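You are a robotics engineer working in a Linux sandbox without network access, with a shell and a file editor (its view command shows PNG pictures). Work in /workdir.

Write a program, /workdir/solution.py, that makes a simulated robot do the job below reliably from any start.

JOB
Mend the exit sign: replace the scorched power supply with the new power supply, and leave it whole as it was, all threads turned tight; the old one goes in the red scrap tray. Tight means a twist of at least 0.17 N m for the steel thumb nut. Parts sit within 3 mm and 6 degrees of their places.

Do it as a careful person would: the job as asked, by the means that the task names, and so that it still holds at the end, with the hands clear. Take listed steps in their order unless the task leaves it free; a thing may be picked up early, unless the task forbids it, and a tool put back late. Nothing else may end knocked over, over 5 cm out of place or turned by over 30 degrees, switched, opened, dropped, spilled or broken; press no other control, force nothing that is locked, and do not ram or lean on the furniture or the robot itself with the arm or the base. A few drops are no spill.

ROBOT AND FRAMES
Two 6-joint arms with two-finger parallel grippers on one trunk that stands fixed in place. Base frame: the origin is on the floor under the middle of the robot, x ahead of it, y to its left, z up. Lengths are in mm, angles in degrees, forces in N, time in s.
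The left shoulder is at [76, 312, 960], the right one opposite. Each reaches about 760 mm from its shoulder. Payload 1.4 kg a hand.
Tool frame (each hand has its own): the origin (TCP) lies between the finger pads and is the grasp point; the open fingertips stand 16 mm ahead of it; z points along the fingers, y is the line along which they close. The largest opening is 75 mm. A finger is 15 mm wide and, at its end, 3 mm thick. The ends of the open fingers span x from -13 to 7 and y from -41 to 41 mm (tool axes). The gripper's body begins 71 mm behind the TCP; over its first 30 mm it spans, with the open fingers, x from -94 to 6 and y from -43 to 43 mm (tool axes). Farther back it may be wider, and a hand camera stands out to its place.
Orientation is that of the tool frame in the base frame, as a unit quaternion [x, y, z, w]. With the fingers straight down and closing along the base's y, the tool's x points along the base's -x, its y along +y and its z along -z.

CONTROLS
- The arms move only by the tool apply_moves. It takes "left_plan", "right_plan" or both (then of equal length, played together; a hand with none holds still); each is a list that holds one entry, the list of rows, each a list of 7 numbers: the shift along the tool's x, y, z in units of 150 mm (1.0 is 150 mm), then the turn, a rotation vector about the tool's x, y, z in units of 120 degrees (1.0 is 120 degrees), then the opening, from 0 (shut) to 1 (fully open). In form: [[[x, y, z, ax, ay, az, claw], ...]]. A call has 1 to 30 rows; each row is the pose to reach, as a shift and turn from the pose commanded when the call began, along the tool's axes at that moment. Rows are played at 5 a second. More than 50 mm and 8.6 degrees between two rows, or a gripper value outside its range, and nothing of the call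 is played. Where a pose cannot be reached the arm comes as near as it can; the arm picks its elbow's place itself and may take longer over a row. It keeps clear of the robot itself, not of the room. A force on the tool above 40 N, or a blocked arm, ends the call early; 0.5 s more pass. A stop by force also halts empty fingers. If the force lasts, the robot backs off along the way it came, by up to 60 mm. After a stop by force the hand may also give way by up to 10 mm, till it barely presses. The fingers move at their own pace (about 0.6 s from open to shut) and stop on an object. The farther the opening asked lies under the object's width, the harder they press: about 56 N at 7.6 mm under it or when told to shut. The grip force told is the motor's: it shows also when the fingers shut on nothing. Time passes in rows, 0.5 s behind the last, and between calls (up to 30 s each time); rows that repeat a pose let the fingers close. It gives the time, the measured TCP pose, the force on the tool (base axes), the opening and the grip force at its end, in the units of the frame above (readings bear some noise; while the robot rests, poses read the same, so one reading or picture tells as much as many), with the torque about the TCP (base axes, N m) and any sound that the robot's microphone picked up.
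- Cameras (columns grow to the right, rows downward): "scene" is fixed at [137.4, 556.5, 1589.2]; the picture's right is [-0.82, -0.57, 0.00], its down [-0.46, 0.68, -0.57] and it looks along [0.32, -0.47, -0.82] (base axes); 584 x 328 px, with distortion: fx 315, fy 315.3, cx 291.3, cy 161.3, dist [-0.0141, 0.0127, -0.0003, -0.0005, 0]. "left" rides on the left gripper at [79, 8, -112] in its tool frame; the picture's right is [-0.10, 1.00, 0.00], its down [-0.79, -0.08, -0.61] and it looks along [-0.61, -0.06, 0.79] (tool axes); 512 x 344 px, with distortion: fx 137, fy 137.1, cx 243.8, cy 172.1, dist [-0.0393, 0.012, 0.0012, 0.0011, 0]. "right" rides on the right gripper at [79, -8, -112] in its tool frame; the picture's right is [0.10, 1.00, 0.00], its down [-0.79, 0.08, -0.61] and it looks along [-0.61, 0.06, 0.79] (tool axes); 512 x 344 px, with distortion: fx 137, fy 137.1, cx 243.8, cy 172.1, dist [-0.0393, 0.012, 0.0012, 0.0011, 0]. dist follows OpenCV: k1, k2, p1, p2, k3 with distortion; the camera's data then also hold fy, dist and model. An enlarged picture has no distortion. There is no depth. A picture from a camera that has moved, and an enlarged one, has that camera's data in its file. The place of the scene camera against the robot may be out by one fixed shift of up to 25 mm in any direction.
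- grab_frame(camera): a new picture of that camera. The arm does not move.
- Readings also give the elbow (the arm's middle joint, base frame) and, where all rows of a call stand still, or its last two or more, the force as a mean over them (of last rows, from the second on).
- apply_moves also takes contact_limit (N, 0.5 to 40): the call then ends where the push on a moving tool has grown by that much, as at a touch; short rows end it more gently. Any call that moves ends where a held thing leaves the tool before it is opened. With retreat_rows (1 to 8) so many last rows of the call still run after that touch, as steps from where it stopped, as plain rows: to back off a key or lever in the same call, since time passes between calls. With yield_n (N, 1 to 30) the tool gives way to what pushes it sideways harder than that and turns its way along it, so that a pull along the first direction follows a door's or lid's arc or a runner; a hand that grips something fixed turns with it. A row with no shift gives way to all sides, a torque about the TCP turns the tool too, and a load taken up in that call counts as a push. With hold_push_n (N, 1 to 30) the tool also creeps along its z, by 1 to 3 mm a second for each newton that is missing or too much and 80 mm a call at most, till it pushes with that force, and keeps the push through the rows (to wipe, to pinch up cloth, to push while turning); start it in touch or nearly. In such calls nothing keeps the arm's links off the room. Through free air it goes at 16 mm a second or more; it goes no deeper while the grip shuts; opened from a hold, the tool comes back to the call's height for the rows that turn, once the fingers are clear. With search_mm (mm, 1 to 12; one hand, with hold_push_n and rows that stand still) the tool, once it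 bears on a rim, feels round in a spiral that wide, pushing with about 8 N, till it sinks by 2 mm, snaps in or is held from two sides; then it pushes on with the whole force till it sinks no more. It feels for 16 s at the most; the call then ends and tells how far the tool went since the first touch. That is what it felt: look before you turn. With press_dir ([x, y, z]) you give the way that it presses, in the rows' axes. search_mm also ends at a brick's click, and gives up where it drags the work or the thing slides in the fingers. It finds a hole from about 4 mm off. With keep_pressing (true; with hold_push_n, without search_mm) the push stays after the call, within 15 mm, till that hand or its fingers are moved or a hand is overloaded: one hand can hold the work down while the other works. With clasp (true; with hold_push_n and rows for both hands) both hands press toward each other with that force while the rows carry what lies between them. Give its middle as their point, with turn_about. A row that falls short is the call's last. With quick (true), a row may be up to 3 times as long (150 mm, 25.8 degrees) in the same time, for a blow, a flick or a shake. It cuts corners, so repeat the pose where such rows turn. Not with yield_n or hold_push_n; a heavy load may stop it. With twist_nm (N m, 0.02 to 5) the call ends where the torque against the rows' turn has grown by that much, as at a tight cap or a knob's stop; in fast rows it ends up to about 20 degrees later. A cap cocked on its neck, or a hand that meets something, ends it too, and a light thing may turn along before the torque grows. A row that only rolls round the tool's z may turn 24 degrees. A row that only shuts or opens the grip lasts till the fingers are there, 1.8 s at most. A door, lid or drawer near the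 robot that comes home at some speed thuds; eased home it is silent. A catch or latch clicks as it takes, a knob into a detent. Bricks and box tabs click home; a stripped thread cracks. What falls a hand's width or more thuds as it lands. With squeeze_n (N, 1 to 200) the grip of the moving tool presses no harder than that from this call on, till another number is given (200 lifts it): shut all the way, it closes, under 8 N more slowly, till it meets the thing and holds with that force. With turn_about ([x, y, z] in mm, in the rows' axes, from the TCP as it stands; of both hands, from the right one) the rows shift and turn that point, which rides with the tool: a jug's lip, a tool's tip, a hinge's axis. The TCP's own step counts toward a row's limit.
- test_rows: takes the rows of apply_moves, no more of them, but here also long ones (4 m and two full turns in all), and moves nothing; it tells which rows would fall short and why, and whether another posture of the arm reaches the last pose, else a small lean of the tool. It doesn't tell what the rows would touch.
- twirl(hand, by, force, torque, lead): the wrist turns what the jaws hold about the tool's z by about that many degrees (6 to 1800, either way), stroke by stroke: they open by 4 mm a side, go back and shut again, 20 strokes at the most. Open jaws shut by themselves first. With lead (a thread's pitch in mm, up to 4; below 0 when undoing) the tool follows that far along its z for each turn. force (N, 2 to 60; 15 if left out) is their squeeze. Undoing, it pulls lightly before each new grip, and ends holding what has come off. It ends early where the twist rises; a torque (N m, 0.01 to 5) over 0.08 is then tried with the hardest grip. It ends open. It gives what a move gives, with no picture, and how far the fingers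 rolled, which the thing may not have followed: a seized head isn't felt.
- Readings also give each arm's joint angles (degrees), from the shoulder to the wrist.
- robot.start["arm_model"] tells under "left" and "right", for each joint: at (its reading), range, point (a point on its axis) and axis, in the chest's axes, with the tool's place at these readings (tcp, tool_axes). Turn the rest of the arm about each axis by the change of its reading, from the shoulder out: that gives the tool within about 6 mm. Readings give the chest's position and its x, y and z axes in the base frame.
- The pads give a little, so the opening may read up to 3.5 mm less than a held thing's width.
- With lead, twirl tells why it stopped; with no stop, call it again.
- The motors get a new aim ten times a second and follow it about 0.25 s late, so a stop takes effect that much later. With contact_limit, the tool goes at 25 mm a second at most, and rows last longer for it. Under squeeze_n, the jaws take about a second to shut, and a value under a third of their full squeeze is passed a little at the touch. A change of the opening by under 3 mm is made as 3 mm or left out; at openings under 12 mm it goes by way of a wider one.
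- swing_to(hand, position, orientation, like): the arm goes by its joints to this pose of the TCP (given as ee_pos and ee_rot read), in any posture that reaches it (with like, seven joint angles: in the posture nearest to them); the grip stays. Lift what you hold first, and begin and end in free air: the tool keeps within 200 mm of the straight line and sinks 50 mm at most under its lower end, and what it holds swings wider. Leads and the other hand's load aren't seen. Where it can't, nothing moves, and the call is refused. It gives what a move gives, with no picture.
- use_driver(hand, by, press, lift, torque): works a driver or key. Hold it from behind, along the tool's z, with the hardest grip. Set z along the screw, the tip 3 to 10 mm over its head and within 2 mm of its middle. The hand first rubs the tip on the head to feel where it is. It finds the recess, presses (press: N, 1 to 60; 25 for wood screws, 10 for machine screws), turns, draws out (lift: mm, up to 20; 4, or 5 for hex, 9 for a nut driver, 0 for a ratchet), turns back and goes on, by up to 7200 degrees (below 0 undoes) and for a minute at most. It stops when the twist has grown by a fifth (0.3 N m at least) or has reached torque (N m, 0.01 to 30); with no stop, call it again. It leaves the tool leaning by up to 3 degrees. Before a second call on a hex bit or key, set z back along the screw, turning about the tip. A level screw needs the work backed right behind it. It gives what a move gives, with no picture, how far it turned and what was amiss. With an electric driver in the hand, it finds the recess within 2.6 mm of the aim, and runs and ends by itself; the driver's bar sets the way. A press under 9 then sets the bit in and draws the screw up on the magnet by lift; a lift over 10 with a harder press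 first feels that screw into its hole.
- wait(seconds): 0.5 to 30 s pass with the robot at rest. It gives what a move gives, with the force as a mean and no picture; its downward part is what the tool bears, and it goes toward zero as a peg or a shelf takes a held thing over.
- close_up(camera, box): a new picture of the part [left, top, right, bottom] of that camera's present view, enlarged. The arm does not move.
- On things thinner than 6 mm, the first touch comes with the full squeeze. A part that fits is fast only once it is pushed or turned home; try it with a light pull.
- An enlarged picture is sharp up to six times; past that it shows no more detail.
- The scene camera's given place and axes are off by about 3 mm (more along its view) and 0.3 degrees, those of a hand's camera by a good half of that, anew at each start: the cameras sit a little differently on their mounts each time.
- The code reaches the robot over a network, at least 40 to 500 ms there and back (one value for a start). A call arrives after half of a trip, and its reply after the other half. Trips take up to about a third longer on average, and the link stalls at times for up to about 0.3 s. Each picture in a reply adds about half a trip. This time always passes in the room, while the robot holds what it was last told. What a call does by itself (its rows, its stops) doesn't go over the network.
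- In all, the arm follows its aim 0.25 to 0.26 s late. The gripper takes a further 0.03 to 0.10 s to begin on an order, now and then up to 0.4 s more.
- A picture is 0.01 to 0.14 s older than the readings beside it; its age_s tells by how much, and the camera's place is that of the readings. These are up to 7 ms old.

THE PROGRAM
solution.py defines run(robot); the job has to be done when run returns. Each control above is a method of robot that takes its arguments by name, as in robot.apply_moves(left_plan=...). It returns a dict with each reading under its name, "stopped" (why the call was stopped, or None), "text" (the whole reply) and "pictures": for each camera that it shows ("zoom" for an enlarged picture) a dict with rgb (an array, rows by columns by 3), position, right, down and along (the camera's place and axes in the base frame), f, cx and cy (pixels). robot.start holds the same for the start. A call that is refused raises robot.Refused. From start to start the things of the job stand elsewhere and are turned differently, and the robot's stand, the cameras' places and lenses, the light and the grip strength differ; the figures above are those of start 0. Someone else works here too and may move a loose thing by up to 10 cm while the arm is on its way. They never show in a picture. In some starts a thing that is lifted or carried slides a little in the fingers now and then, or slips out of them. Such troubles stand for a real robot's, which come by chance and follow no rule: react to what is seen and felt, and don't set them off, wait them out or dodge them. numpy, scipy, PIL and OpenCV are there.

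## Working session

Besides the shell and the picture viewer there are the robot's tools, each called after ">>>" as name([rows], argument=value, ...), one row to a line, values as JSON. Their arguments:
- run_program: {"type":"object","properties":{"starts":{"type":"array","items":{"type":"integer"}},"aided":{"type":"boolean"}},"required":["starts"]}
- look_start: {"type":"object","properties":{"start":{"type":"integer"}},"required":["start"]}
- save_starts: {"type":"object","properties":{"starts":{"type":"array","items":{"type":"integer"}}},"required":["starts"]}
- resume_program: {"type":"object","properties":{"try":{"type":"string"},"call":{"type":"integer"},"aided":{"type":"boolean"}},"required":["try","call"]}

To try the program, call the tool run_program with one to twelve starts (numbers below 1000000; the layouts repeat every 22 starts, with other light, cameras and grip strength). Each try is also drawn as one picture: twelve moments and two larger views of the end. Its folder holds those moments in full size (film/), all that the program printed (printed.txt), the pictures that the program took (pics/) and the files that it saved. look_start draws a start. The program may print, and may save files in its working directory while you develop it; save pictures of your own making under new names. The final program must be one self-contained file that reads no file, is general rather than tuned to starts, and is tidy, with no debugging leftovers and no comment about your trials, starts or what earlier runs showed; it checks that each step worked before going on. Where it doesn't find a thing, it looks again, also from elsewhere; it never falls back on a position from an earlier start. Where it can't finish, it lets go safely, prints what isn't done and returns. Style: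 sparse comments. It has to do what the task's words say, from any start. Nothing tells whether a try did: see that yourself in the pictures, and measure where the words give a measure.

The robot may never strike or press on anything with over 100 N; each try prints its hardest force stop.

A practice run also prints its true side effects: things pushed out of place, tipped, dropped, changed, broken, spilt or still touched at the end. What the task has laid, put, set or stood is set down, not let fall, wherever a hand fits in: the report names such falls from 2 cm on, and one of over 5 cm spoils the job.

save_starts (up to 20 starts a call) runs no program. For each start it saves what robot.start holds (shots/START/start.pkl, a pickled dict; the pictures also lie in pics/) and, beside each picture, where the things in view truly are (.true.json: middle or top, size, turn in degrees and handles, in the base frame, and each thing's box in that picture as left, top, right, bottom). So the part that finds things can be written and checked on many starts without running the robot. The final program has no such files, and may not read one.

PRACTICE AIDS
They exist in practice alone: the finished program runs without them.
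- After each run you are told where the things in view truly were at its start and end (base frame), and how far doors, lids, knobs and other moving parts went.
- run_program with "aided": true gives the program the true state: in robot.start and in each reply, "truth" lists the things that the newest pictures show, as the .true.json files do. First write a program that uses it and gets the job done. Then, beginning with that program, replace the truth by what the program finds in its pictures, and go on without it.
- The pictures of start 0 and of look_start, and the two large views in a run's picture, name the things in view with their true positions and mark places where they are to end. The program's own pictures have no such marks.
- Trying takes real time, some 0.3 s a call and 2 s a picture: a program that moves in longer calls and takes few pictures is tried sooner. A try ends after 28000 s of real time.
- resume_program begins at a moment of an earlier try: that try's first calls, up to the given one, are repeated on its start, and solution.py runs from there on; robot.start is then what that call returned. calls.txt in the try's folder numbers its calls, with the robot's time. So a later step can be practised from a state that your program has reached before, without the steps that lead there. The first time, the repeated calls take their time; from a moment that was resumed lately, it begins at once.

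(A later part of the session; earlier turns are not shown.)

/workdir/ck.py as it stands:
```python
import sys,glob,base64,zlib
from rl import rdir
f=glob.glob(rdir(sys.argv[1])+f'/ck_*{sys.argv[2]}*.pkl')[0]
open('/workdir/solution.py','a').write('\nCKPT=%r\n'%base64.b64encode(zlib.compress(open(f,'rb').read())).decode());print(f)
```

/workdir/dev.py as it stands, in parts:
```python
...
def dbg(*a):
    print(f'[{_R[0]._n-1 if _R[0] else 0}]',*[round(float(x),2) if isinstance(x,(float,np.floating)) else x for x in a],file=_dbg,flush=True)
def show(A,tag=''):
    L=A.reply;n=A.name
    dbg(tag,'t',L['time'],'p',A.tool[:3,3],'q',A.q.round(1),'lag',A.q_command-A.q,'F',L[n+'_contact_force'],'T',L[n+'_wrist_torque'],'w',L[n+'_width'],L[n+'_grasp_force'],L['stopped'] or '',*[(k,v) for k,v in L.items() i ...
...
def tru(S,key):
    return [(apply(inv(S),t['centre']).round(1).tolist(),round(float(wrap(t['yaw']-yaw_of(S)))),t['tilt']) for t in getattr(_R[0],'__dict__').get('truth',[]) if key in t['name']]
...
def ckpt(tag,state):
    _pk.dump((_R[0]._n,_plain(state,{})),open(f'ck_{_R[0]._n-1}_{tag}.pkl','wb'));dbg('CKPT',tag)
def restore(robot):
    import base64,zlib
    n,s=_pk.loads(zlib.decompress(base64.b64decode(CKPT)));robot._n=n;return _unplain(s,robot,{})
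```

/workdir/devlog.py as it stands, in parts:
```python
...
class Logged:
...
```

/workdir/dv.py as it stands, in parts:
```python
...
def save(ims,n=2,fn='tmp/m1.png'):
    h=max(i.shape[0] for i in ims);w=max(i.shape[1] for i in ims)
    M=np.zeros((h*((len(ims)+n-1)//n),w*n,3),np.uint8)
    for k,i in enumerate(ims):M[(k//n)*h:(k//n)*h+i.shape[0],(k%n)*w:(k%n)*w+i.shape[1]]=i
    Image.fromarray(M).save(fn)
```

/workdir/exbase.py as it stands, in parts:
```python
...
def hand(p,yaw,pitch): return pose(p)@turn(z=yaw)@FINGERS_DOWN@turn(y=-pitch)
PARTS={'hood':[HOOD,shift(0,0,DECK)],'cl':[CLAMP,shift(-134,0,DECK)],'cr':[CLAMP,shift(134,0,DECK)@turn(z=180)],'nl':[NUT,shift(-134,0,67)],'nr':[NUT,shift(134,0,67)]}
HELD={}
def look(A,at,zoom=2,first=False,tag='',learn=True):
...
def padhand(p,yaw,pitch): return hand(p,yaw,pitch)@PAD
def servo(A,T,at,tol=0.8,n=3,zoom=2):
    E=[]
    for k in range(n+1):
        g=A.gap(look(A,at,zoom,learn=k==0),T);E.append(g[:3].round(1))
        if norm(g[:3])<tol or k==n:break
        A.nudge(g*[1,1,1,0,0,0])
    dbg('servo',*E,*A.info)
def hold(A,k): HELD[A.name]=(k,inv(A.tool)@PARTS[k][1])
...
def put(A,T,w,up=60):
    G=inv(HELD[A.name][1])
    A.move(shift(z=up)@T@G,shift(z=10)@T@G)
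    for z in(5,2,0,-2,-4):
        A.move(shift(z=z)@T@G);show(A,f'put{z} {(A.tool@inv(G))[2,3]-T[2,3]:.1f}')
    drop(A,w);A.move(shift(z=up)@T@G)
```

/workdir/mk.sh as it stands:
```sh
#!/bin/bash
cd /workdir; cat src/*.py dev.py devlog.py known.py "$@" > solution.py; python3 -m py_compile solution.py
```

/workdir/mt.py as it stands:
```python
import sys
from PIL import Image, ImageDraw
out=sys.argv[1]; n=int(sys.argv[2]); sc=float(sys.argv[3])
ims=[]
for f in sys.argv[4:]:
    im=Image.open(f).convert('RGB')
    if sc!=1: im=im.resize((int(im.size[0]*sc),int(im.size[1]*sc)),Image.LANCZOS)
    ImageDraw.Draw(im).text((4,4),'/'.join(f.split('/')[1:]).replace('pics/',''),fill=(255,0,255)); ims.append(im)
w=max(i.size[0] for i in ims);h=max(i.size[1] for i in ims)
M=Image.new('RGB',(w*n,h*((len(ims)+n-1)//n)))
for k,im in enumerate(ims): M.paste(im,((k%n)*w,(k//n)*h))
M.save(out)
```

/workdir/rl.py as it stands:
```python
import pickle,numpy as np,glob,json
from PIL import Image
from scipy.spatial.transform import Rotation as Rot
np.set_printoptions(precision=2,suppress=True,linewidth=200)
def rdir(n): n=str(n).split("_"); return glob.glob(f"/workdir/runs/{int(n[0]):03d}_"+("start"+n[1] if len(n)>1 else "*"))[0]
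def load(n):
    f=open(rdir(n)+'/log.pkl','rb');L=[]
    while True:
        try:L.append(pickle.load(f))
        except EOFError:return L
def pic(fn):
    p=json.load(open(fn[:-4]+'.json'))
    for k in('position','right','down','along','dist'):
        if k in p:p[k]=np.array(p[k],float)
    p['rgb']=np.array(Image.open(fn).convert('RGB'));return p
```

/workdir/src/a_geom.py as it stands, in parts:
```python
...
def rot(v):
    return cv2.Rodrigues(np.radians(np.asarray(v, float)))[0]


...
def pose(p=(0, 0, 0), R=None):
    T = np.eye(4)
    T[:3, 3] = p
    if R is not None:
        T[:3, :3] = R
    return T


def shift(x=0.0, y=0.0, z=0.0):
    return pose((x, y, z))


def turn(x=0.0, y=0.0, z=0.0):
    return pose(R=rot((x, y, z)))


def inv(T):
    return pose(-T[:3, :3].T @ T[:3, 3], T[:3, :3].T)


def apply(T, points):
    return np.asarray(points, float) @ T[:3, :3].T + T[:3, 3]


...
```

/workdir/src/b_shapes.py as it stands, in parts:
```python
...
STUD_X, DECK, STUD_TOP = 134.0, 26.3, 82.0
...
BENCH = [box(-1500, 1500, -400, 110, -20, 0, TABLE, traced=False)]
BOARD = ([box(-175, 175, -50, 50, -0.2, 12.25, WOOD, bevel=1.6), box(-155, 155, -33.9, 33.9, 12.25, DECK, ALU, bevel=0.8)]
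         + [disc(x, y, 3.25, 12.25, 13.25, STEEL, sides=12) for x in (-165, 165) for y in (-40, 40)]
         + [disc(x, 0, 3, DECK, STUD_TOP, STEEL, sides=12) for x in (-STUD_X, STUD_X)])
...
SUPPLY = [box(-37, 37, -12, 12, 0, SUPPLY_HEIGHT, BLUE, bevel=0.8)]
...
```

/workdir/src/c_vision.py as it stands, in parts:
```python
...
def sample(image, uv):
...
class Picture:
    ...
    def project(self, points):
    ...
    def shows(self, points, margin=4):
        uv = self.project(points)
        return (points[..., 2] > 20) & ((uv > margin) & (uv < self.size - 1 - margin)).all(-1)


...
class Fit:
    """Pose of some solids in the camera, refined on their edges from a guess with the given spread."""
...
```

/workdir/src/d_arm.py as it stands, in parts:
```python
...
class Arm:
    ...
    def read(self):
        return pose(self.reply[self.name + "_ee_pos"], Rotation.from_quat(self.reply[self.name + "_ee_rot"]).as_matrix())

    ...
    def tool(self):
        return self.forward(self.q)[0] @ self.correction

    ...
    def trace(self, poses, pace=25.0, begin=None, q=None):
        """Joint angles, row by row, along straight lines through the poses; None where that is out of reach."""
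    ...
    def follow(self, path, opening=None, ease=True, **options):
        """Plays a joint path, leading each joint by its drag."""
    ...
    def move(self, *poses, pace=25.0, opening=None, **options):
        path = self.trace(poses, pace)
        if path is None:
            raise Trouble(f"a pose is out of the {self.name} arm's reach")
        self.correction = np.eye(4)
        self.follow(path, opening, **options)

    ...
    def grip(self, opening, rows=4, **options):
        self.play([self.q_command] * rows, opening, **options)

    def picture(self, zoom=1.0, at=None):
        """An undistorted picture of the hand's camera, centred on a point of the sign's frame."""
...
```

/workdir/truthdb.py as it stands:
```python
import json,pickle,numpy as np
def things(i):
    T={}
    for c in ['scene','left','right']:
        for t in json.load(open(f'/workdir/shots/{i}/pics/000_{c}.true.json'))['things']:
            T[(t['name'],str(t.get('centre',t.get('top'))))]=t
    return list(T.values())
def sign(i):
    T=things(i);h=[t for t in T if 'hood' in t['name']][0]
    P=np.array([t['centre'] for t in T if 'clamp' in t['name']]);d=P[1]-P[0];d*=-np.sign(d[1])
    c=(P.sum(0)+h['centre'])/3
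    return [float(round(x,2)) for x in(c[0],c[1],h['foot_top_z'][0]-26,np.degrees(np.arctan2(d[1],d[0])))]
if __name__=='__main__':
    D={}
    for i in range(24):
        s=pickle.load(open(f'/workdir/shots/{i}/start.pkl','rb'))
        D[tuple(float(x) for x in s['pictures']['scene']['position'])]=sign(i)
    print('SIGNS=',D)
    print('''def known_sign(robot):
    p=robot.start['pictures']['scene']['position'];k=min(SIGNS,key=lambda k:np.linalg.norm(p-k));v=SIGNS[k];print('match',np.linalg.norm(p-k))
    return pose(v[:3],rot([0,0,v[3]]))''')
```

```bash
cd /workdir && R=runs/013_start3; sed 's/ q \[[^]]*\]//; s/ t [0-9.]*//' $R/dbg.txt | cut -c1-190 | tail -n +8 | grep -v 'put5\|put2\|lift[1346]0'; ls $R/ck*; tail -3 $R/calls.txt
cat > ex4.py <<'E'
def run(robot):
    robot=Logged(robot);S=known_sign3;arms,P_,H_=restore(robot);PARTS.update(P_);HELD.update(H_)
    A,B=arms['left'],arms['right']
    for p,y,pi in(((-10,-10,100),-10,5),((0,-20,70),0,30),((-10,0,90),-90,20)):
        A.move(hand(p,y,pi));look(A,(0,0,30),1.3);dbg(*A.info,A.tool@A.mount)
        for at in((-80,0,26),(0,0,26),(80,0,26)):A.picture(4,at)
    A.move(hand((-200,-130,200),-50,10))
    dbg([(t['name'],apply(inv(S),t.get('centre',t.get('top'))),t.get('size')) for t in robot.truth if 'supply' in t['name']])
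E
echo "known_sign3=pose(SIGNS[(169.2, 134.4, 1758.8)][:3],rot([0,0,SIGNS[(169.2, 134.4, 1758.8)][3]]))" >> known.py
./mk.sh exbase.py ex4.py; python3 ck.py 13 open
```

```text
[85] [([-135.0, -1.0, 115.0], 23, 0), ([133.9, 0.5, 75.0], 0, 0)] [([-127.8, 0.2, 47.0], 0, 0), ([127.8, 0.2, 47.0], -180, 0)]
[89] put0 0.5 p [-180.02 -153.49   19.89] lag [-0.01  0.83  0.52 -1.27 -0.33 -0.44] F [-0.5, -1.2, 4.6] T [0.03, 0.0, 0.02] w 22.6 26.1 
[90] put-2 0.2 p [-178.99 -153.69   19.53] lag [ 0.17  1.23  0.6  -1.73 -0.3  -0.43] F [-1.6, 1.7, 9.0] T [0.02, 0.04, 0.02] w 22.6 25.7 
[91] put-4 0.2 p [-179.36 -153.56   19.52] lag [ 0.1   1.72  0.7  -2.31 -0.26 -0.42] F [-3.2, -0.5, 10.3] T [0.07, 0.03, 0.04] w 22.6 25.8 
[94] 0.69 63 [0.88 0.98 1.13 0.24 0.24 0.22] [-0.93  0.47 -0.05  0.02  0.17  0.07] [([-176.3, -151.3, 8.0], -92, 0), ([133.9, 0.5, 75.0], 0, 0)]
[94] CKPT clampleft
[100] servo [ 0.4 -0.6 -0.5] [0.3 0.4 0.4] 0.92 166 [0.22 0.22 0.21 0.19 0.19 0.08] [-0.49  0.17 -0.74 -0.11  0.07  0.12]
[101] clamp p [-138.2    -0.02   64.34] lag [ 0.07 -0.57  0.14 -0.02 -0.15  0.18] F [1.8, 0.4, 0.4] T [-0.01, 0.0, -0.03] w 41.4 28.8 
[102] lift5 p [-139.26   -0.34   70.18] lag [ 0.07 -0.97 -0.36  0.09  0.39  0.12] F [-0.1, -0.1, -2.1] T [0.02, -0.01, 0.02] w 41.4 28.8 
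[104] lift20 p [-137.9    -0.97   85.19] lag [ 0.18 -1.   -0.31 -0.02  0.39  0.1 ] F [1.5, 0.3, -2.2] T [-0.04, -0.03, -0.02] w 41.4 28.8 
[107] lift50 p [-138.29   -0.6   114.77] lag [ 0.23 -1.01 -0.4   0.17  0.38 -0.08] F [1.0, 0.1, -1.3] T [-0.04, -0.03, -0.03] w 41.4 28.9 
[109] lift75 p [-138.2    -0.43  139.86] lag [ 0.18 -0.91 -0.53  0.37  0.29  0.21] F [1.0, -0.4, -1.1] T [-0.02, -0.02, 0.0] w 41.4 28.7 
[110] 0.95 145 [0.52 0.36 0.41 0.16 0.24 0.11] [-0.29  0.31 -0.41 -0.03  0.02  0.12] [([-127.8, 0.2, 122.0], 0, 0), ([127.8, 0.2, 47.0], -180, 0)]
[114] put0 0.1 p [-154.05  -99.22   38.14] lag [ 0.13  0.52 -0.25 -0.44  0.14  0.45] F [-0.8, -0.2, 0.2] T [0.0, 0.02, -0.04] w 41.4 28.9 
[115] put-2 -0.1 p [-153.74  -99.4    37.92] lag [ 0.04  0.84  0.71 -0.77  0.09  0.24] F [0.1, 0.3, 4.0] T [0.05, 0.04, -0.04] w 41.4 28.7 
[116] put-4 -0.1 p [-154.56  -99.12   37.9 ] lag [-0.11  1.18  0.83 -1.24 -0.03 -0.34] F [0.1, 0.3, 6.9] T [0.13, 0.2, -0.04] w 41.4 28.7 
[120] 0.91 136 [0.63 0.59 0.86 0.22 0.22 0.11] [ 0.04 -1.25  0.5  -0.05  0.08 -0.45] [([-143.2, -99.7, 21.0], 0, 0), ([127.8, 0.2, 47.0], -180, 0)]
[124] mount [ 0.93  0.61  1.29 -0.   -0.01  0.01] 0.83
[125] 0.82 249 [0.61 1.06 1.02 0.28 0.18 0.14] [ 7.85 -0.43 -4.33 -2.45 -0.13  1.05]
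[127] 0.88 343 [0.21 0.46 0.35 0.21 0.1  0.05] [ 0.75 -0.25  0.44 -0.3  -0.24  0.05]
[129] 0.85 187 [0.23 0.37 0.52 0.23 0.13 0.06] [ 2.74  1.1  -0.17 -0.   -0.21 -0.26]
[131] 0.92 210 [0.23 0.41 0.32 0.22 0.14 0.05] [-0.76 -0.14  1.22  0.1   0.08 -0.1 ]
[139] servo [-0.4 -0.5 -0.6] [-0.3 -0.3  1.5] [0.4 0.8 0.1] [ 0.4  0.7 -2.5] 0.9 142 [0.26 0.32 0.25 0.21 0.19 0.11] [ 0.36  0.2  -0.07  0.11  0.13 -0.09]
[207] free 15
[209] [([-176.3, -151.3, 8.0], -92, 0), ([135.8, -0.7, 112.0], 28, 1)] [([-143.2, -99.7, 21.0], 0, 0), ([128.0, 1.2, 47.0], 177, 0)]
[213] put0 0.2 p [ 179.3  -153.32   19.57] lag [ 0.17  0.74  0.51 -1.18  0.21  0.38] F [-1.2, -1.2, 5.1] T [0.01, 0.07, 0.01] w 22.6 29.6 
[214] put-2 -0.1 p [ 179.68 -153.07   19.33] lag [ 0.08  1.06  0.53 -1.49 -0.15  0.36] F [-0.5, -0.5, 3.7] T [-0.07, 0.04, -0.03] w 22.6 29.1 
[215] put-4 -0.3 p [ 179.57 -153.09   19.1 ] lag [ 0.27  1.38  0.58 -1.83  0.11  0.36] F [-3.0, -0.9, 6.0] T [-0.05, 0.01, 0.04] w 22.6 29.5 
[218] 0.73 67 [0.9  0.93 1.11 0.24 0.24 0.22] [ 0.44  0.77  0.51  0.11 -0.11  0.01] [([-176.3, -151.3, 8.0], -92, 0), ([176.3, -148.3, 8.0], 3, 0)]
[218] CKPT clampright
[228] servo [-0.6 -1.2 -0.1] [ 0.1 -1.3  0. ] [-0.8  1.1  3.9] [0.  0.3 0.7] 0.89 166 [0.2  0.21 0.2  0.18 0.18 0.08] [ 1.59  0.97 -0.28  0.1   0.   -0.21]
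[229] clamp p [137.91   0.33  65.75] lag [ 0.18  0.45 -0.24  0.18 -0.15  0.49] F [-1.3, -1.0, 0.4] T [-0.05, 0.01, -0.02] w 41.8 28.4 
[230] lift5 p [138.42   0.02  72.54] lag [-0.19 -0.89  0.27 -0.48  0.23  0.1 ] F [2.0, 2.0, -1.4] T [0.04, 0.03, -0.02] w 41.8 27.9 
[232] lift20 p [137.74  -0.69  81.87] lag [ 0.15 -1.29 -0.49  0.46  0.39  0.56] F [-0.4, -0.4, -1.1] T [0.06, -0.04, 0.01] w 41.8 28.0 
[235] lift50 p [138.84   0.59 113.17] lag [-0.1  -1.05 -0.65  0.63  0.25 -0.04] F [2.2, 1.0, -1.4] T [-0.02, 0.0, -0.01] w 41.8 28.3 
[237] lift75 p [139.13   0.46 139.01] lag [-0.12  0.49 -1.2   1.   -0.39 -0.28] F [-1.6, -0.9, -0.8] T [-0.01, -0.04, -0.04] w 41.8 27.9 
[238] 0.9 147 [0.35 0.36 0.41 0.16 0.17 0.11] [-0.15 -1.08  0.24  0.03  0.05 -0.05] [([-143.2, -99.7, 21.0], 0, 0), ([128.8, 0.1, 119.0], 177, 0)]
[242] put0 0.1 p [ 154.65 -100.53   39.54] lag [ 0.22  0.67  0.38 -0.65 -0.32  0.51] F [-0.4, 0.3, 1.8] T [-0.07, 0.03, 0.03] w 41.8 27.6 
[243] put-2 -0.1 p [ 154.31 -100.57   39.36] lag [ 0.18  0.87  0.59 -1.   -0.31  0.43] F [-0.2, -1.4, 4.1] T [-0.02, 0.08, 0.02] w 41.8 27.6 
[244] put-4 -0.2 p [ 154.72 -100.18   39.24] lag [ 0.12  1.11  0.69 -1.29 -0.3   0.4 ] F [-1.1, -0.6, 4.8] T [-0.04, 0.08, 0.03] w 41.8 27.8 
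[248] 0.79 119 [0.63 0.58 0.82 0.22 0.21 0.12] [ 1.61 -0.04  0.12  0.06 -0.2   0.15] [([-143.2, -99.7, 21.0], 0, 0), ([145.8, -98.5, 21.0], 177, 0)]
[250] CKPT hood
[252] 0.91 160 [1.29 0.54 0.24 0.27 0.15 0.06] [-0.02  0.59 -0.79  0.07  0.19  0.16]
[254] 0.91 93 [1.47 0.42 0.81 0.28 0.25 0.11] [-0.25  0.99 -0.9   0.02  0.13  0.02]
[255] hood p [-14.61  -0.04  55.12] lag [-0.01  0.52 -0.07  0.21  0.   -0.1 ] F [-0.9, 0.1, -0.1] T [-0.07, -0.03, -0.03] w 55.8 18.3 
[256] lift5 p [-15.69   0.23  62.31] lag [-0.05 -1.14 -0.48  0.37 -0.34  0.51] F [0.6, -0.1, -2.8] T [0.02, -0.07, -0.05] w 55.8 18.2 
[260] lift20 p [-15.9   -1.17  78.27] lag [-0.11 -1.06 -0.35 -0.16 -0.35 -0.26] F [2.7, -1.4, -2.1] T [-0.01, 0.02, 0.08] w 55.8 18.3 
[264] lift70 p [-15.46  -1.88 125.49] lag [ 0.1  -1.27 -0.63  0.16 -0.34  0.06] F [-0.9, 0.1, -3.6] T [0.0, -0.05, -0.01] w 55.8 18.4 
[269] put0 0.9 p [ -15.29 -161.18   29.73] lag [-0.14  0.85  0.01 -0.83  0.48  0.43] F [-1.7, 0.7, 1.3] T [-0.07, 0.05, -0.07] w 55.8 18.5 
[270] put-2 0.7 p [ -14.58 -161.74   29.57] lag [ 0.11  1.17  0.56 -1.26  0.49  0.41] F [-1.5, 0.7, 4.5] T [-0.04, 0.15, -0.07] w 55.8 18.6 
[271] put-4 0.6 p [ -15.5  -160.99   29.39] lag [-0.04  1.51  0.62 -1.67  0.59  0.52] F [-2.2, 0.1, 7.4] T [0.06, -0.1, 0.0] w 55.8 18.6 
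[275] 0.27 40 [1.06 1.16 1.38 0.25 0.24 0.21] [-0.43 -1.33 -0.87 -0.24  0.19 -0.23] [([-0.7, -156.3, 18.0], -1, 0)] [([-301.3, 14.9, 12.0], 160, 0), ([-0.0, -0.3, 33.0], 0, 0)]
[275] CKPT open
runs/013_start3/ck_218_clampright.pkl
runs/013_start3/ck_250_hood.pkl
runs/013_start3/ck_275_open.pkl
runs/013_start3/ck_94_clampleft.pkl
273 647.9 s apply_moves
274 650.7 s apply_moves
275 650.8 s close_up
/workdir/runs/013_start3/ck_275_open.pkl
```

>>> resume_program(try="013_start3", call=275, aided=true)

```text
start 3: the program ran to its end; ended at 666 s after 16 calls; force stops 0; side effects: none; picture: runs/014_start3/film.png
truly, at the start (base frame, mm): green sign hood middle [484.0, 106.0, 790.0], turned -83.0 degrees; black end clamp middle [470.0, 233.0, 793.0], turned -83.0 degrees; black end clamp middle [499.0, -21.0, 793.0], turned 97.0 degrees; new power supply middle [465.0, 407.0, 758.0], turned 77.0 degrees; steel thumb nut middle [469.0, 239.0, 821.0], turned -83.0 degrees; steel thumb nut middle [500.0, -27.0, 821.0], turned -83.0 degrees; scrap tray top [601.0, -185.0, 750.0], turned -77.0 degrees; blue plug lead middle [315.0, 522.0, 749.0]; blue barrel plug middle [405.0, 499.0, 753.0], turned -83.0 degrees; red plug lead middle [302.0, 636.0, 749.0]; blue barrel plug middle [397.0, 565.0, 753.0], turned -83.0 degrees; red barrel plug middle [392.0, 613.0, 753.0], turned -83.0 degrees; red barrel plug middle [384.0, 679.0, 753.0], turned -83.0 degrees; red scrap tray middle [601.0, -185.0, 761.0], turned -77.0 degrees
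truly, at the end (base frame, mm): green sign hood middle [329.0, 89.0, 764.0], turned -84.0 degrees; black end clamp middle [369.0, 237.0, 767.0], turned -83.0 degrees; black end clamp middle [403.0, -50.0, 767.0], turned 94.0 degrees; new power supply middle [465.0, 407.0, 758.0], turned 77.0 degrees; steel thumb nut middle [314.0, 264.0, 754.0], turned -175.0 degrees; steel thumb nut middle [357.0, -86.0, 754.0], turned -80.0 degrees; scorched power supply middle [484.0, 106.0, 779.0], turned -83.0 degrees; scrap tray top [601.0, -185.0, 750.0], turned -77.0 degrees; blue barrel plug middle [405.0, 499.0, 753.0], turned -83.0 degrees; red scrap tray middle [601.0, -185.0, 761.0], turned -77.0 degrees; blue plug lead middle [315.0, 522.0, 749.0]; exit sign leaflet middle [633.0, 208.0, 895.0], turned -84.0 degrees; blue barrel plug middle [397.0, 565.0, 753.0], turned -83.0 degrees; red barrel plug middle [392.0, 613.0, 753.0], turned -83.0 degrees; red plug lead middle [302.0, 636.0, 749.0]; red barrel plug middle [384.0, 679.0, 753.0], turned -83.0 degrees
```

```bash
cd /workdir && R=runs/014_start3; cat $R/dbg.txt | cut -c1-250; ls $R/pics/*.png; head -3 $R/calls.txt; tail -2 $R/calls.txt; python3 mt.py tmp/m1.png 4 0.9 $R/pics/*zoom.png
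```

```text
[277] 0.44 132 [0.65 0.45 0.82 0.25 0.2  0.09] [ 0.52 -0.72  1.45  0.01  0.05  0.05] [[ -0.96   0.2    0.17 -32.61]
 [  0.27   0.71   0.66 -96.85]
 [  0.01   0.68  -0.73 208.56]
 [  0.     0.     0.     1.  ]]
[282] 0.9 284 [0.64 0.21 0.13 0.19 0.13 0.12] [-1.26  0.61 -1.   -0.25  0.19 -0.07] [[  -1.      0.08    0.06  -10.19]
 [   0.08    0.38    0.92 -144.37]
 [   0.05    0.92   -0.39  130.21]
 [   0.      0.      0.      1.  ]]
[287] 0.96 258 [1.12 0.33 0.27 0.23 0.15 0.06] [ 0.04 -0.64 -0.38  0.08  0.18 -0.04] [[   0.09    0.53    0.84 -121.94]
 [   1.     -0.08   -0.06    8.07]
 [   0.04    0.84   -0.54  170.08]
 [   0.      0.      0.      1.  ]]
[291] [('new power supply', array([-301.25,   14.92,   12.  ]), [74.0, 24.0, 24.0]), ('scorched power supply', array([-0.04, -0.33, 33.  ]), [74.0, 24.0, 24.0])]
runs/014_start3/pics/322_zoom.png
runs/014_start3/pics/324_zoom.png
runs/014_start3/pics/325_zoom.png
runs/014_start3/pics/326_zoom.png
runs/014_start3/pics/327_zoom.png
runs/014_start3/pics/329_zoom.png
runs/014_start3/pics/330_zoom.png
runs/014_start3/pics/331_zoom.png
runs/014_start3/pics/332_zoom.png
runs/014_start3/pics/334_zoom.png
runs/014_start3/pics/335_zoom.png
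runs/014_start3/pics/336_zoom.png
runs/014_start3/pics/337_zoom.png
1 1.4 s swing_to
2 1.5 s close_up
3 1.7 s close_up
290 662.2 s close_up
291 665.5 s apply_moves
```

View /workdir/tmp/m1.png

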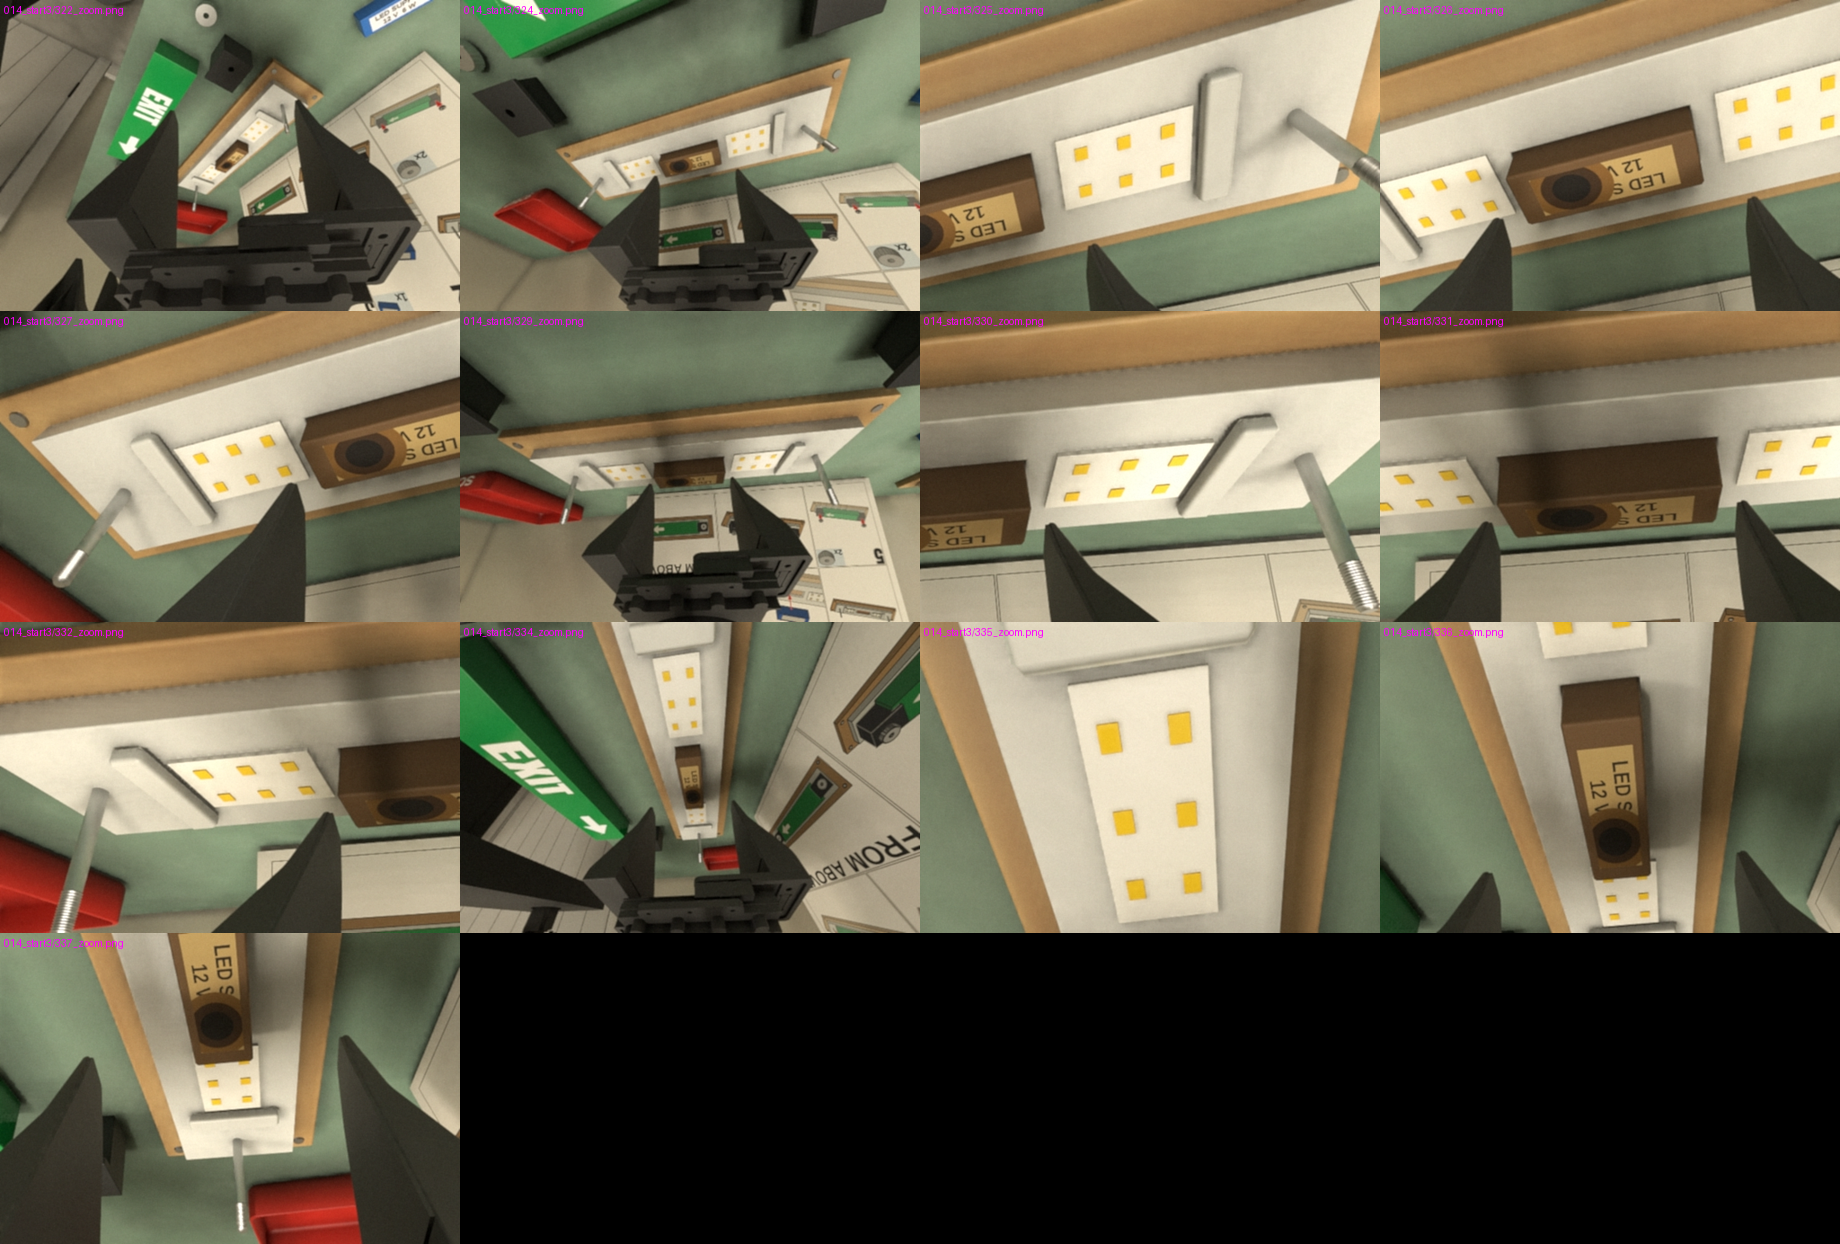

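```bash
cd /workdir
cat >> exbase.py <<'E'
def circle(T,r,dz,n=8,turns=1,yaw=0):
    return [shift(r*np.cos(a),r*np.sin(a),dz)@pose(T[:3,3])@turn(z=yaw*np.sin(a*1.5))@pose(R=T[:3,:3]) for a in np.arange(n*turns)*2*np.pi/n]+[shift(z=dz)@T]
E
cat > ex5.py <<'E'
def run(robot):
    robot=Logged(robot);S=known_sign3;arms,P_,H_=restore(robot);PARTS.update(P_);HELD.update(H_)
    A,B=arms['left'],arms['right']
    PARTS['old']=[SUPPLY,shift(0,0,21)]
    def trials(key,part,home,up,offs):
        G=inv(HELD['left'][1])
        for o in offs:
            T=home@shift(*o[:2])@turn(z=o[2])@G
            A.move(shift(z=up+10)@T);A.move(shift(z=up)@T,pace=5)
            B.picture(4,home[:3,3]);t0=tru(S,key)
            A.move(shift(z=-5)@T,pace=3);B.picture(4,home[:3,3]);t1=tru(S,key);F1=A.reply['left_contact_force']
            A.follow(A.trace(circle(T,5,-5,yaw=2)));B.picture(4,home[:3,3])
            dbg(o,t0,'->',t1,F1,'->',tru(S,key),A.reply['left_contact_force'])
            A.move(shift(z=up+10)@T,pace=5)
    T=padhand((0,0,37.5),-90,25)
    A.move(shift(z=50)@T,opening=44);look(A,(0,0,40));dbg(*A.info);A.move(T,pace=8);servo(A,T,(0,0,30))
    A.grip(0,5,squeeze_n=30);show(A,'old');hold(A,'old')
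    for dz in(3,6,10,40):
        A.move(shift(z=dz)@T,pace=5);show(A,f'lift{dz}')
    look(A,(0,0,26),2);dbg(*A.info,A.tool@A.mount);A.picture(5,(0,0,26));B.picture(6,(0,0,26))
    trials('scorched','old',shift(0,0,21),8,[(0,0,0),(0,2,0),(0,-4,0),(2,0,0),(-4,0,0),(0,0,4)])
    put(A,shift(-270,-90,0),44,90)
    A.move(hand((-10,-10,100),-10,5));look(A,(0,0,30),1.3);A.picture(4,(0,0,26))
    ckpt('empty',(arms,PARTS,HELD))
    T=PARTS['hood'][1]@padhand((0,0,50-DECK),-90,25)
    A.move(shift(z=80)@T,opening=75);A.move(T,pace=8);A.grip(0,5,squeeze_n=30);show(A,'hood');hold(A,'hood')
    A.move(shift(z=100)@T);A.move(shift(z=100)@inv(HELD['left'][1]))
    trials('hood','hood',shift(0,0,DECK),9,[(0,0,0),(0,2,0),(0,-4,0),(2,0,0),(-4,0,0),(0,0,2),(0,6,0)])
E
./mk.sh exbase.py ex5.py; python3 ck.py 13 open
```

```text
/workdir/runs/013_start3/ck_275_open.pkl
```

>>> resume_program(try="013_start3", call=275, aided=true)

```text
start 3: the program ran to its end; ended at 829 s after 134 calls; force stops 0; side effects: exit hood is still touched; picture: runs/015_start3/film.png
truly, at the start (base frame, mm): green sign hood middle [484.0, 106.0, 790.0], turned -83.0 degrees; black end clamp middle [470.0, 233.0, 793.0], turned -83.0 degrees; black end clamp middle [499.0, -21.0, 793.0], turned 97.0 degrees; new power supply middle [465.0, 407.0, 758.0], turned 77.0 degrees; steel thumb nut middle [469.0, 239.0, 821.0], turned -83.0 degrees; steel thumb nut middle [500.0, -27.0, 821.0], turned -83.0 degrees; scrap tray top [601.0, -185.0, 750.0], turned -77.0 degrees; blue plug lead middle [315.0, 522.0, 749.0]; blue barrel plug middle [405.0, 499.0, 753.0], turned -83.0 degrees; red plug lead middle [302.0, 636.0, 749.0]; blue barrel plug middle [397.0, 565.0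, 753.0], turned -83.0 degrees; red barrel plug middle [392.0, 613.0, 753.0], turned -83.0 degrees; red barrel plug middle [384.0, 679.0, 753.0], turned -83.0 degrees; red scrap tray middle [601.0, -185.0, 761.0], turned -77.0 degrees
truly, at the end (base frame, mm): green sign hood middle [486.0, 106.0, 805.0], turned -84.0 degrees; black end clamp middle [369.0, 237.0, 767.0], turned -83.0 degrees; black end clamp middle [403.0, -50.0, 767.0], turned 94.0 degrees; new power supply middle [465.0, 407.0, 758.0], turned 77.0 degrees; steel thumb nut middle [314.0, 264.0, 754.0], turned -175.0 degrees; steel thumb nut middle [357.0, -86.0, 754.0], turned -80.0 degrees; scorched power supply middle [364.0, 361.0, 758.0], turned -83.0 degrees; scrap tray top [601.0, -185.0, 750.0], turned -77.0 degrees; exit sign leaflet middle [633.0, 208.0, 895.0], turned -84.0 degrees; red scrap tray middle [601.0, -185.0, 761.0], turned -77.0 degrees; blue barrel plug middle [405.0, 499.0, 753.0], turned -83.0 degrees; blue plug lead middle [315.0, 522.0, 749.0]
```

```bash
cd /workdir && R=runs/015_start3; sed 's/ q \[[^]]*\]//; s/ t [0-9.]*//' $R/dbg.txt | grep -v put | cut -c1-200; P=($R/pics/*zoom.png); echo ${#P[@]}; python3 mt.py tmp/m1.png 3 1 ${P[5]} ${P[6]} ${P[7]} ${P[-23]} ${P[-22]} ${P[-21]}
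```

```text
[277] 0.95 289 [1.   0.29 0.18 0.19 0.14 0.05] [-1.29  0.6  -0.57  0.06  0.34  0.21]
[281] servo [ 1.9  1.6 -0.1] [ 0.1  0.3 -0.7] 0.95 312 [1.01 0.12 0.1  0.15 0.1  0.05] [-0.85  0.97 -0.26  0.05  0.33  0.07]
[282] old p [-4.09  0.06 47.39] lag [ 0.04  0.7  -0.16 -0.03 -0.37  0.08] F [-0.2, 1.0, 1.1] T [0.01, 0.09, 0.02] w 23.5 27.0 
[283] lift3 p [-5.39  0.51 48.43] lag [-0.05 -0.92  0.14  0.05 -0.28 -0.29] F [4.4, -2.2, -1.6] T [0.1, 0.26, 0.08] w 23.5 26.8 
[284] lift6 p [-4.11 -0.31 48.95] lag [ 0.17 -1.18 -0.92  1.15 -0.27  0.01] F [-0.6, -0.7, -7.3] T [0.03, 0.0, 0.05] w 23.5 26.7 
[285] lift10 p [-4.94 -0.57 53.19] lag [ 0.05 -1.49 -0.22  0.17 -0.22 -0.16] F [0.7, -0.7, -2.5] T [0.01, -0.05, 0.05] w 23.5 26.8  ('heard', 'pop')
[286] lift40 p [-4.5 -2.1 85.4] lag [ 0.11 -1.2  -0.19 -0.32 -0.05  0.28] F [-0.9, 1.6, -3.1] T [-0.02, -0.07, -0.06] w 23.5 26.7 
[287] 0.96 293 [1.28 0.25 0.15 0.18 0.12 0.05] [-0.01  0.34 -1.29  0.05  0.18  0.12] [[   0.09    0.46    0.88 -123.21]
 [   1.     -0.07   -0.06    7.69]
 [   0.03    0.88   -0.47  154.26]
 [   0.      0.      0.      1.  ]]
[296] (0, 0, 0) [([-1.4, -3.2, 39.0], 0, 1)] -> [([0.1, 0.7, 33.0], 0, 0)] [-2.0, 0.2, 0.9] -> [([-0.0, -0.3, 33.0], 0, 0)] [-3.4, 0.3, 0.5]
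[304] (0, 2, 0) [([-0.0, -0.3, 39.0], -1, 0)] -> [([0.1, 0.7, 35.0], -1, 0)] [-2.3, 1.1, 2.8] -> [([0.1, 0.7, 35.0], -1, 1)] [-5.0, 1.1, 2.0]
[312] (0, -4, 0) [([-2.6, -5.1, 40.0], 0, 1)] -> [([-1.6, -5.2, 38.0], -1, 0)] [-1.5, 1.1, 5.3] -> [([2.1, 0.4, 38.0], 0, 1)] [-2.8, 0.3, 1.9]
[320] (2, 0, 0) [([-0.3, -2.3, 39.0], -1, 1)] -> [([-0.3, -2.3, 38.0], 0, 1)] [1.2, 0.4, 6.8] -> [([0.1, 0.7, 35.0], 0, 0)] [-3.3, 1.4, 2.0]
[328] (-4, 0, 0) [([-4.4, -2.9, 40.0], -1, 1)] -> [([-4.2, -1.9, 38.0], -1, 0)] [1.2, 0.3, 8.0] -> [([-2.6, 4.0, 38.0], 0, 0)] [-2.3, 0.8, 2.9]
[336] (0, 0, 4) [([-2.1, -1.1, 40.0], 4, 1)] -> [([-2.3, -2.1, 38.0], 4, 1)] [-0.9, 1.9, 7.1] -> [([0.2, 1.7, 38.0], 4, 0)] [-3.7, 0.7, 2.6]
[348] CKPT empty
[351] hood p [  -5.93 -162.87   32.34] lag [-0.03  0.6   0.2  -0.4  -0.03  0.14] F [-0.2, -0.4, 1.3] T [0.04, -0.01, 0.01] w 55.7 29.3 
[360] (0, 0, 0) [([-0.6, -5.3, 53.0], -1, 1)] -> [([0.6, -3.4, 52.0], -1, 1)] [-1.6, 0.4, 8.4] -> [([0.1, 0.7, 44.0], 0, 0)] [-3.0, 1.2, 1.3]
[368] (0, 2, 0) [([-0.2, -1.3, 52.0], -1, 1)] -> [([0.1, 0.7, 44.0], -1, 0)] [-2.8, 1.2, 2.0] -> [([0.1, 0.7, 44.0], 0, 0)] [-3.1, 1.8, 1.9]
[376] (0, -4, 0) [([-0.8, -7.3, 53.0], -1, 1)] -> [([0.3, -6.4, 51.0], -1, 0)] [-1.2, 0.9, 7.0] -> [([-0.0, -0.3, 45.0], 0, 1)] [-3.5, 1.4, -0.3]
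[384] (2, 0, 0) [([1.4, -5.5, 53.0], -1, 1)] -> [([3.7, -2.8, 51.0], -1, 0)] [0.3, 0.6, 6.8] -> [([2.1, 0.4, 48.0], 0, 2)] [-4.2, 1.2, 1.1]
[392] (-4, 0, 0) [([-2.5, -4.1, 55.0], -1, 2)] -> [([0.8, -1.4, 51.0], -1, 0)] [-1.6, 0.7, 4.3] -> [([-0.0, -0.3, 45.0], 0, 0)] [-2.9, 0.0, 0.2]
[400] (0, 0, 2) [([-1.4, -3.2, 53.0], 1, 1)] -> [([0.7, -2.4, 48.0], 1, 2)] [-0.9, 0.3, 5.0] -> [([-0.0, -0.3, 45.0], 0, 0)] [-2.7, 2.1, 1.4]
[408] (0, 6, 0) [([1.1, 0.6, 53.0], -1, 1)] -> [([1.3, 2.5, 48.0], -1, 2)] [-2.3, 0.4, 3.6] -> [([2.2, 1.4, 48.0], -1, 2)] [-4.9, 0.6, 1.6]
48
```

View /workdir/tmp/m1.png

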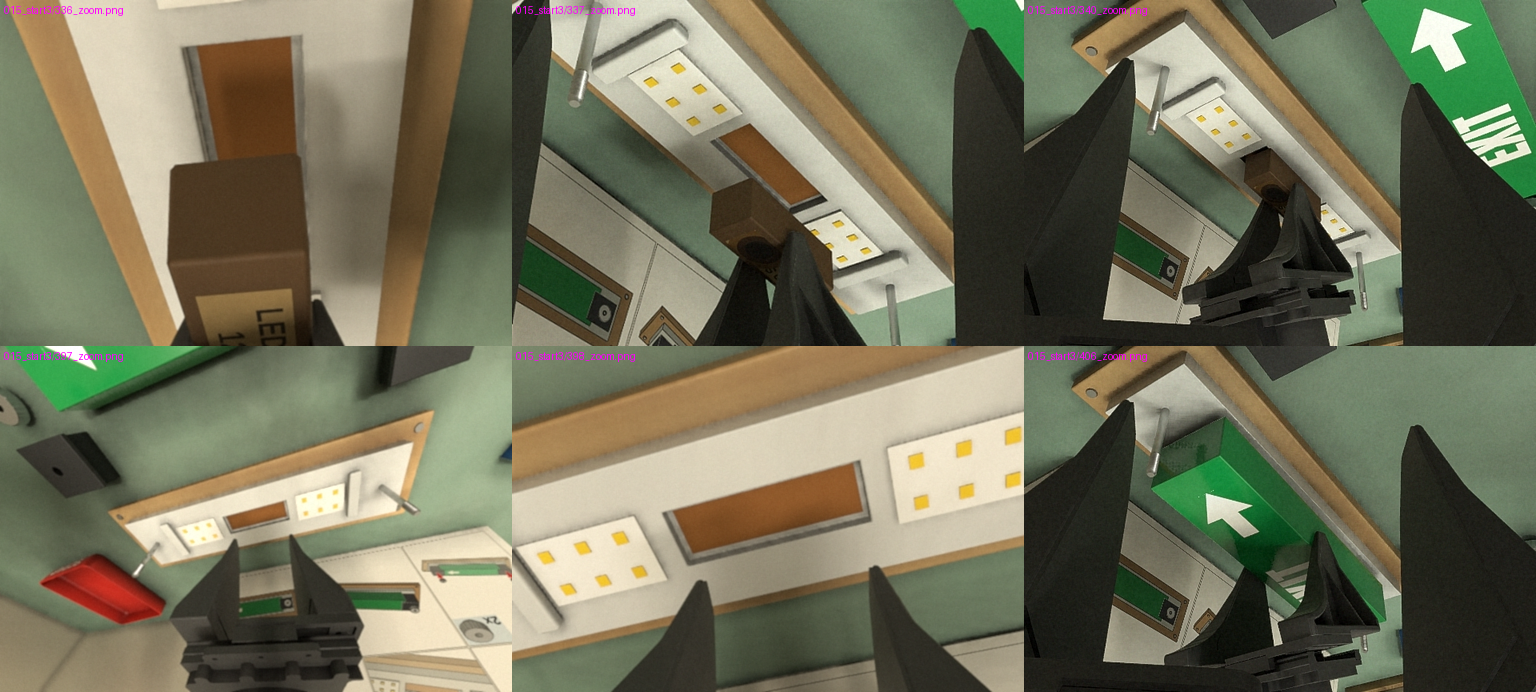

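```bash
cd /workdir
cat > tmp/int.py <<'E'
import sys;sys.path.insert(0,'/workdir')
from truthdb import *;from dv import *
for f in('a_geom','b_shapes','c_vision'):exec(open(f'/workdir/src/{f}.py').read())
print([(l[0],l[3]['heard']) for l in load(15) if 'heard' in l[3]],[(l[0],l[3]['heard']) for l in load(13) if 'heard' in l[3]])
s=sign(3);S=pose(s[:3],rot([0,0,s[3]]))
ims=[]
for r,w,zs,z in((14,324,(325,326,327),27.5),(14,334,(335,336,337),27.5),(14,329,(330,331,332),27.5),(15,397,(398,),26.3),(15,335,(336,),26.3)):
    P=Picture(pic(rdir(r)+f'/pics/{w}_zoom.png'));T=inv(P.given)@S
    F=Fit(P,BOARD,T,[8,8,8,2,2,2],[(BENCH,T)],reaches=(12,8,4,2,2));print(F.share)
    X,Y=np.meshgrid(np.arange(-160,160,.2),np.arange(36,-36,-.2));p=apply(F.T,np.stack([X,Y,0*X+z],-1))
    im=sample(P.rgb,P.project(p))
    for k in zs:
        Q=Picture(pic(rdir(r)+f'/pics/{k}_zoom.png'));m=Q.shows(p);im[m]=sample(Q.rgb,Q.project(p))[m]
    im=im.astype(np.uint8)
    for x in range(-150,151,10):
        for y in range(-30,31,10):cv2.circle(im,((x+160)*5,(36-y)*5),2 if x%50==0 else 1,(255,0,255),-1)
    ims.append(im)
save(ims,1)
E
python3 tmp/int.py
```

```text
[(285, 'pop'), (293, 'snap'), (297, 'pop')] []
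0.5020576131687243
0.9630996309963099
0.8899082568807339
0.4857142857142857
0.7554479418886199
```

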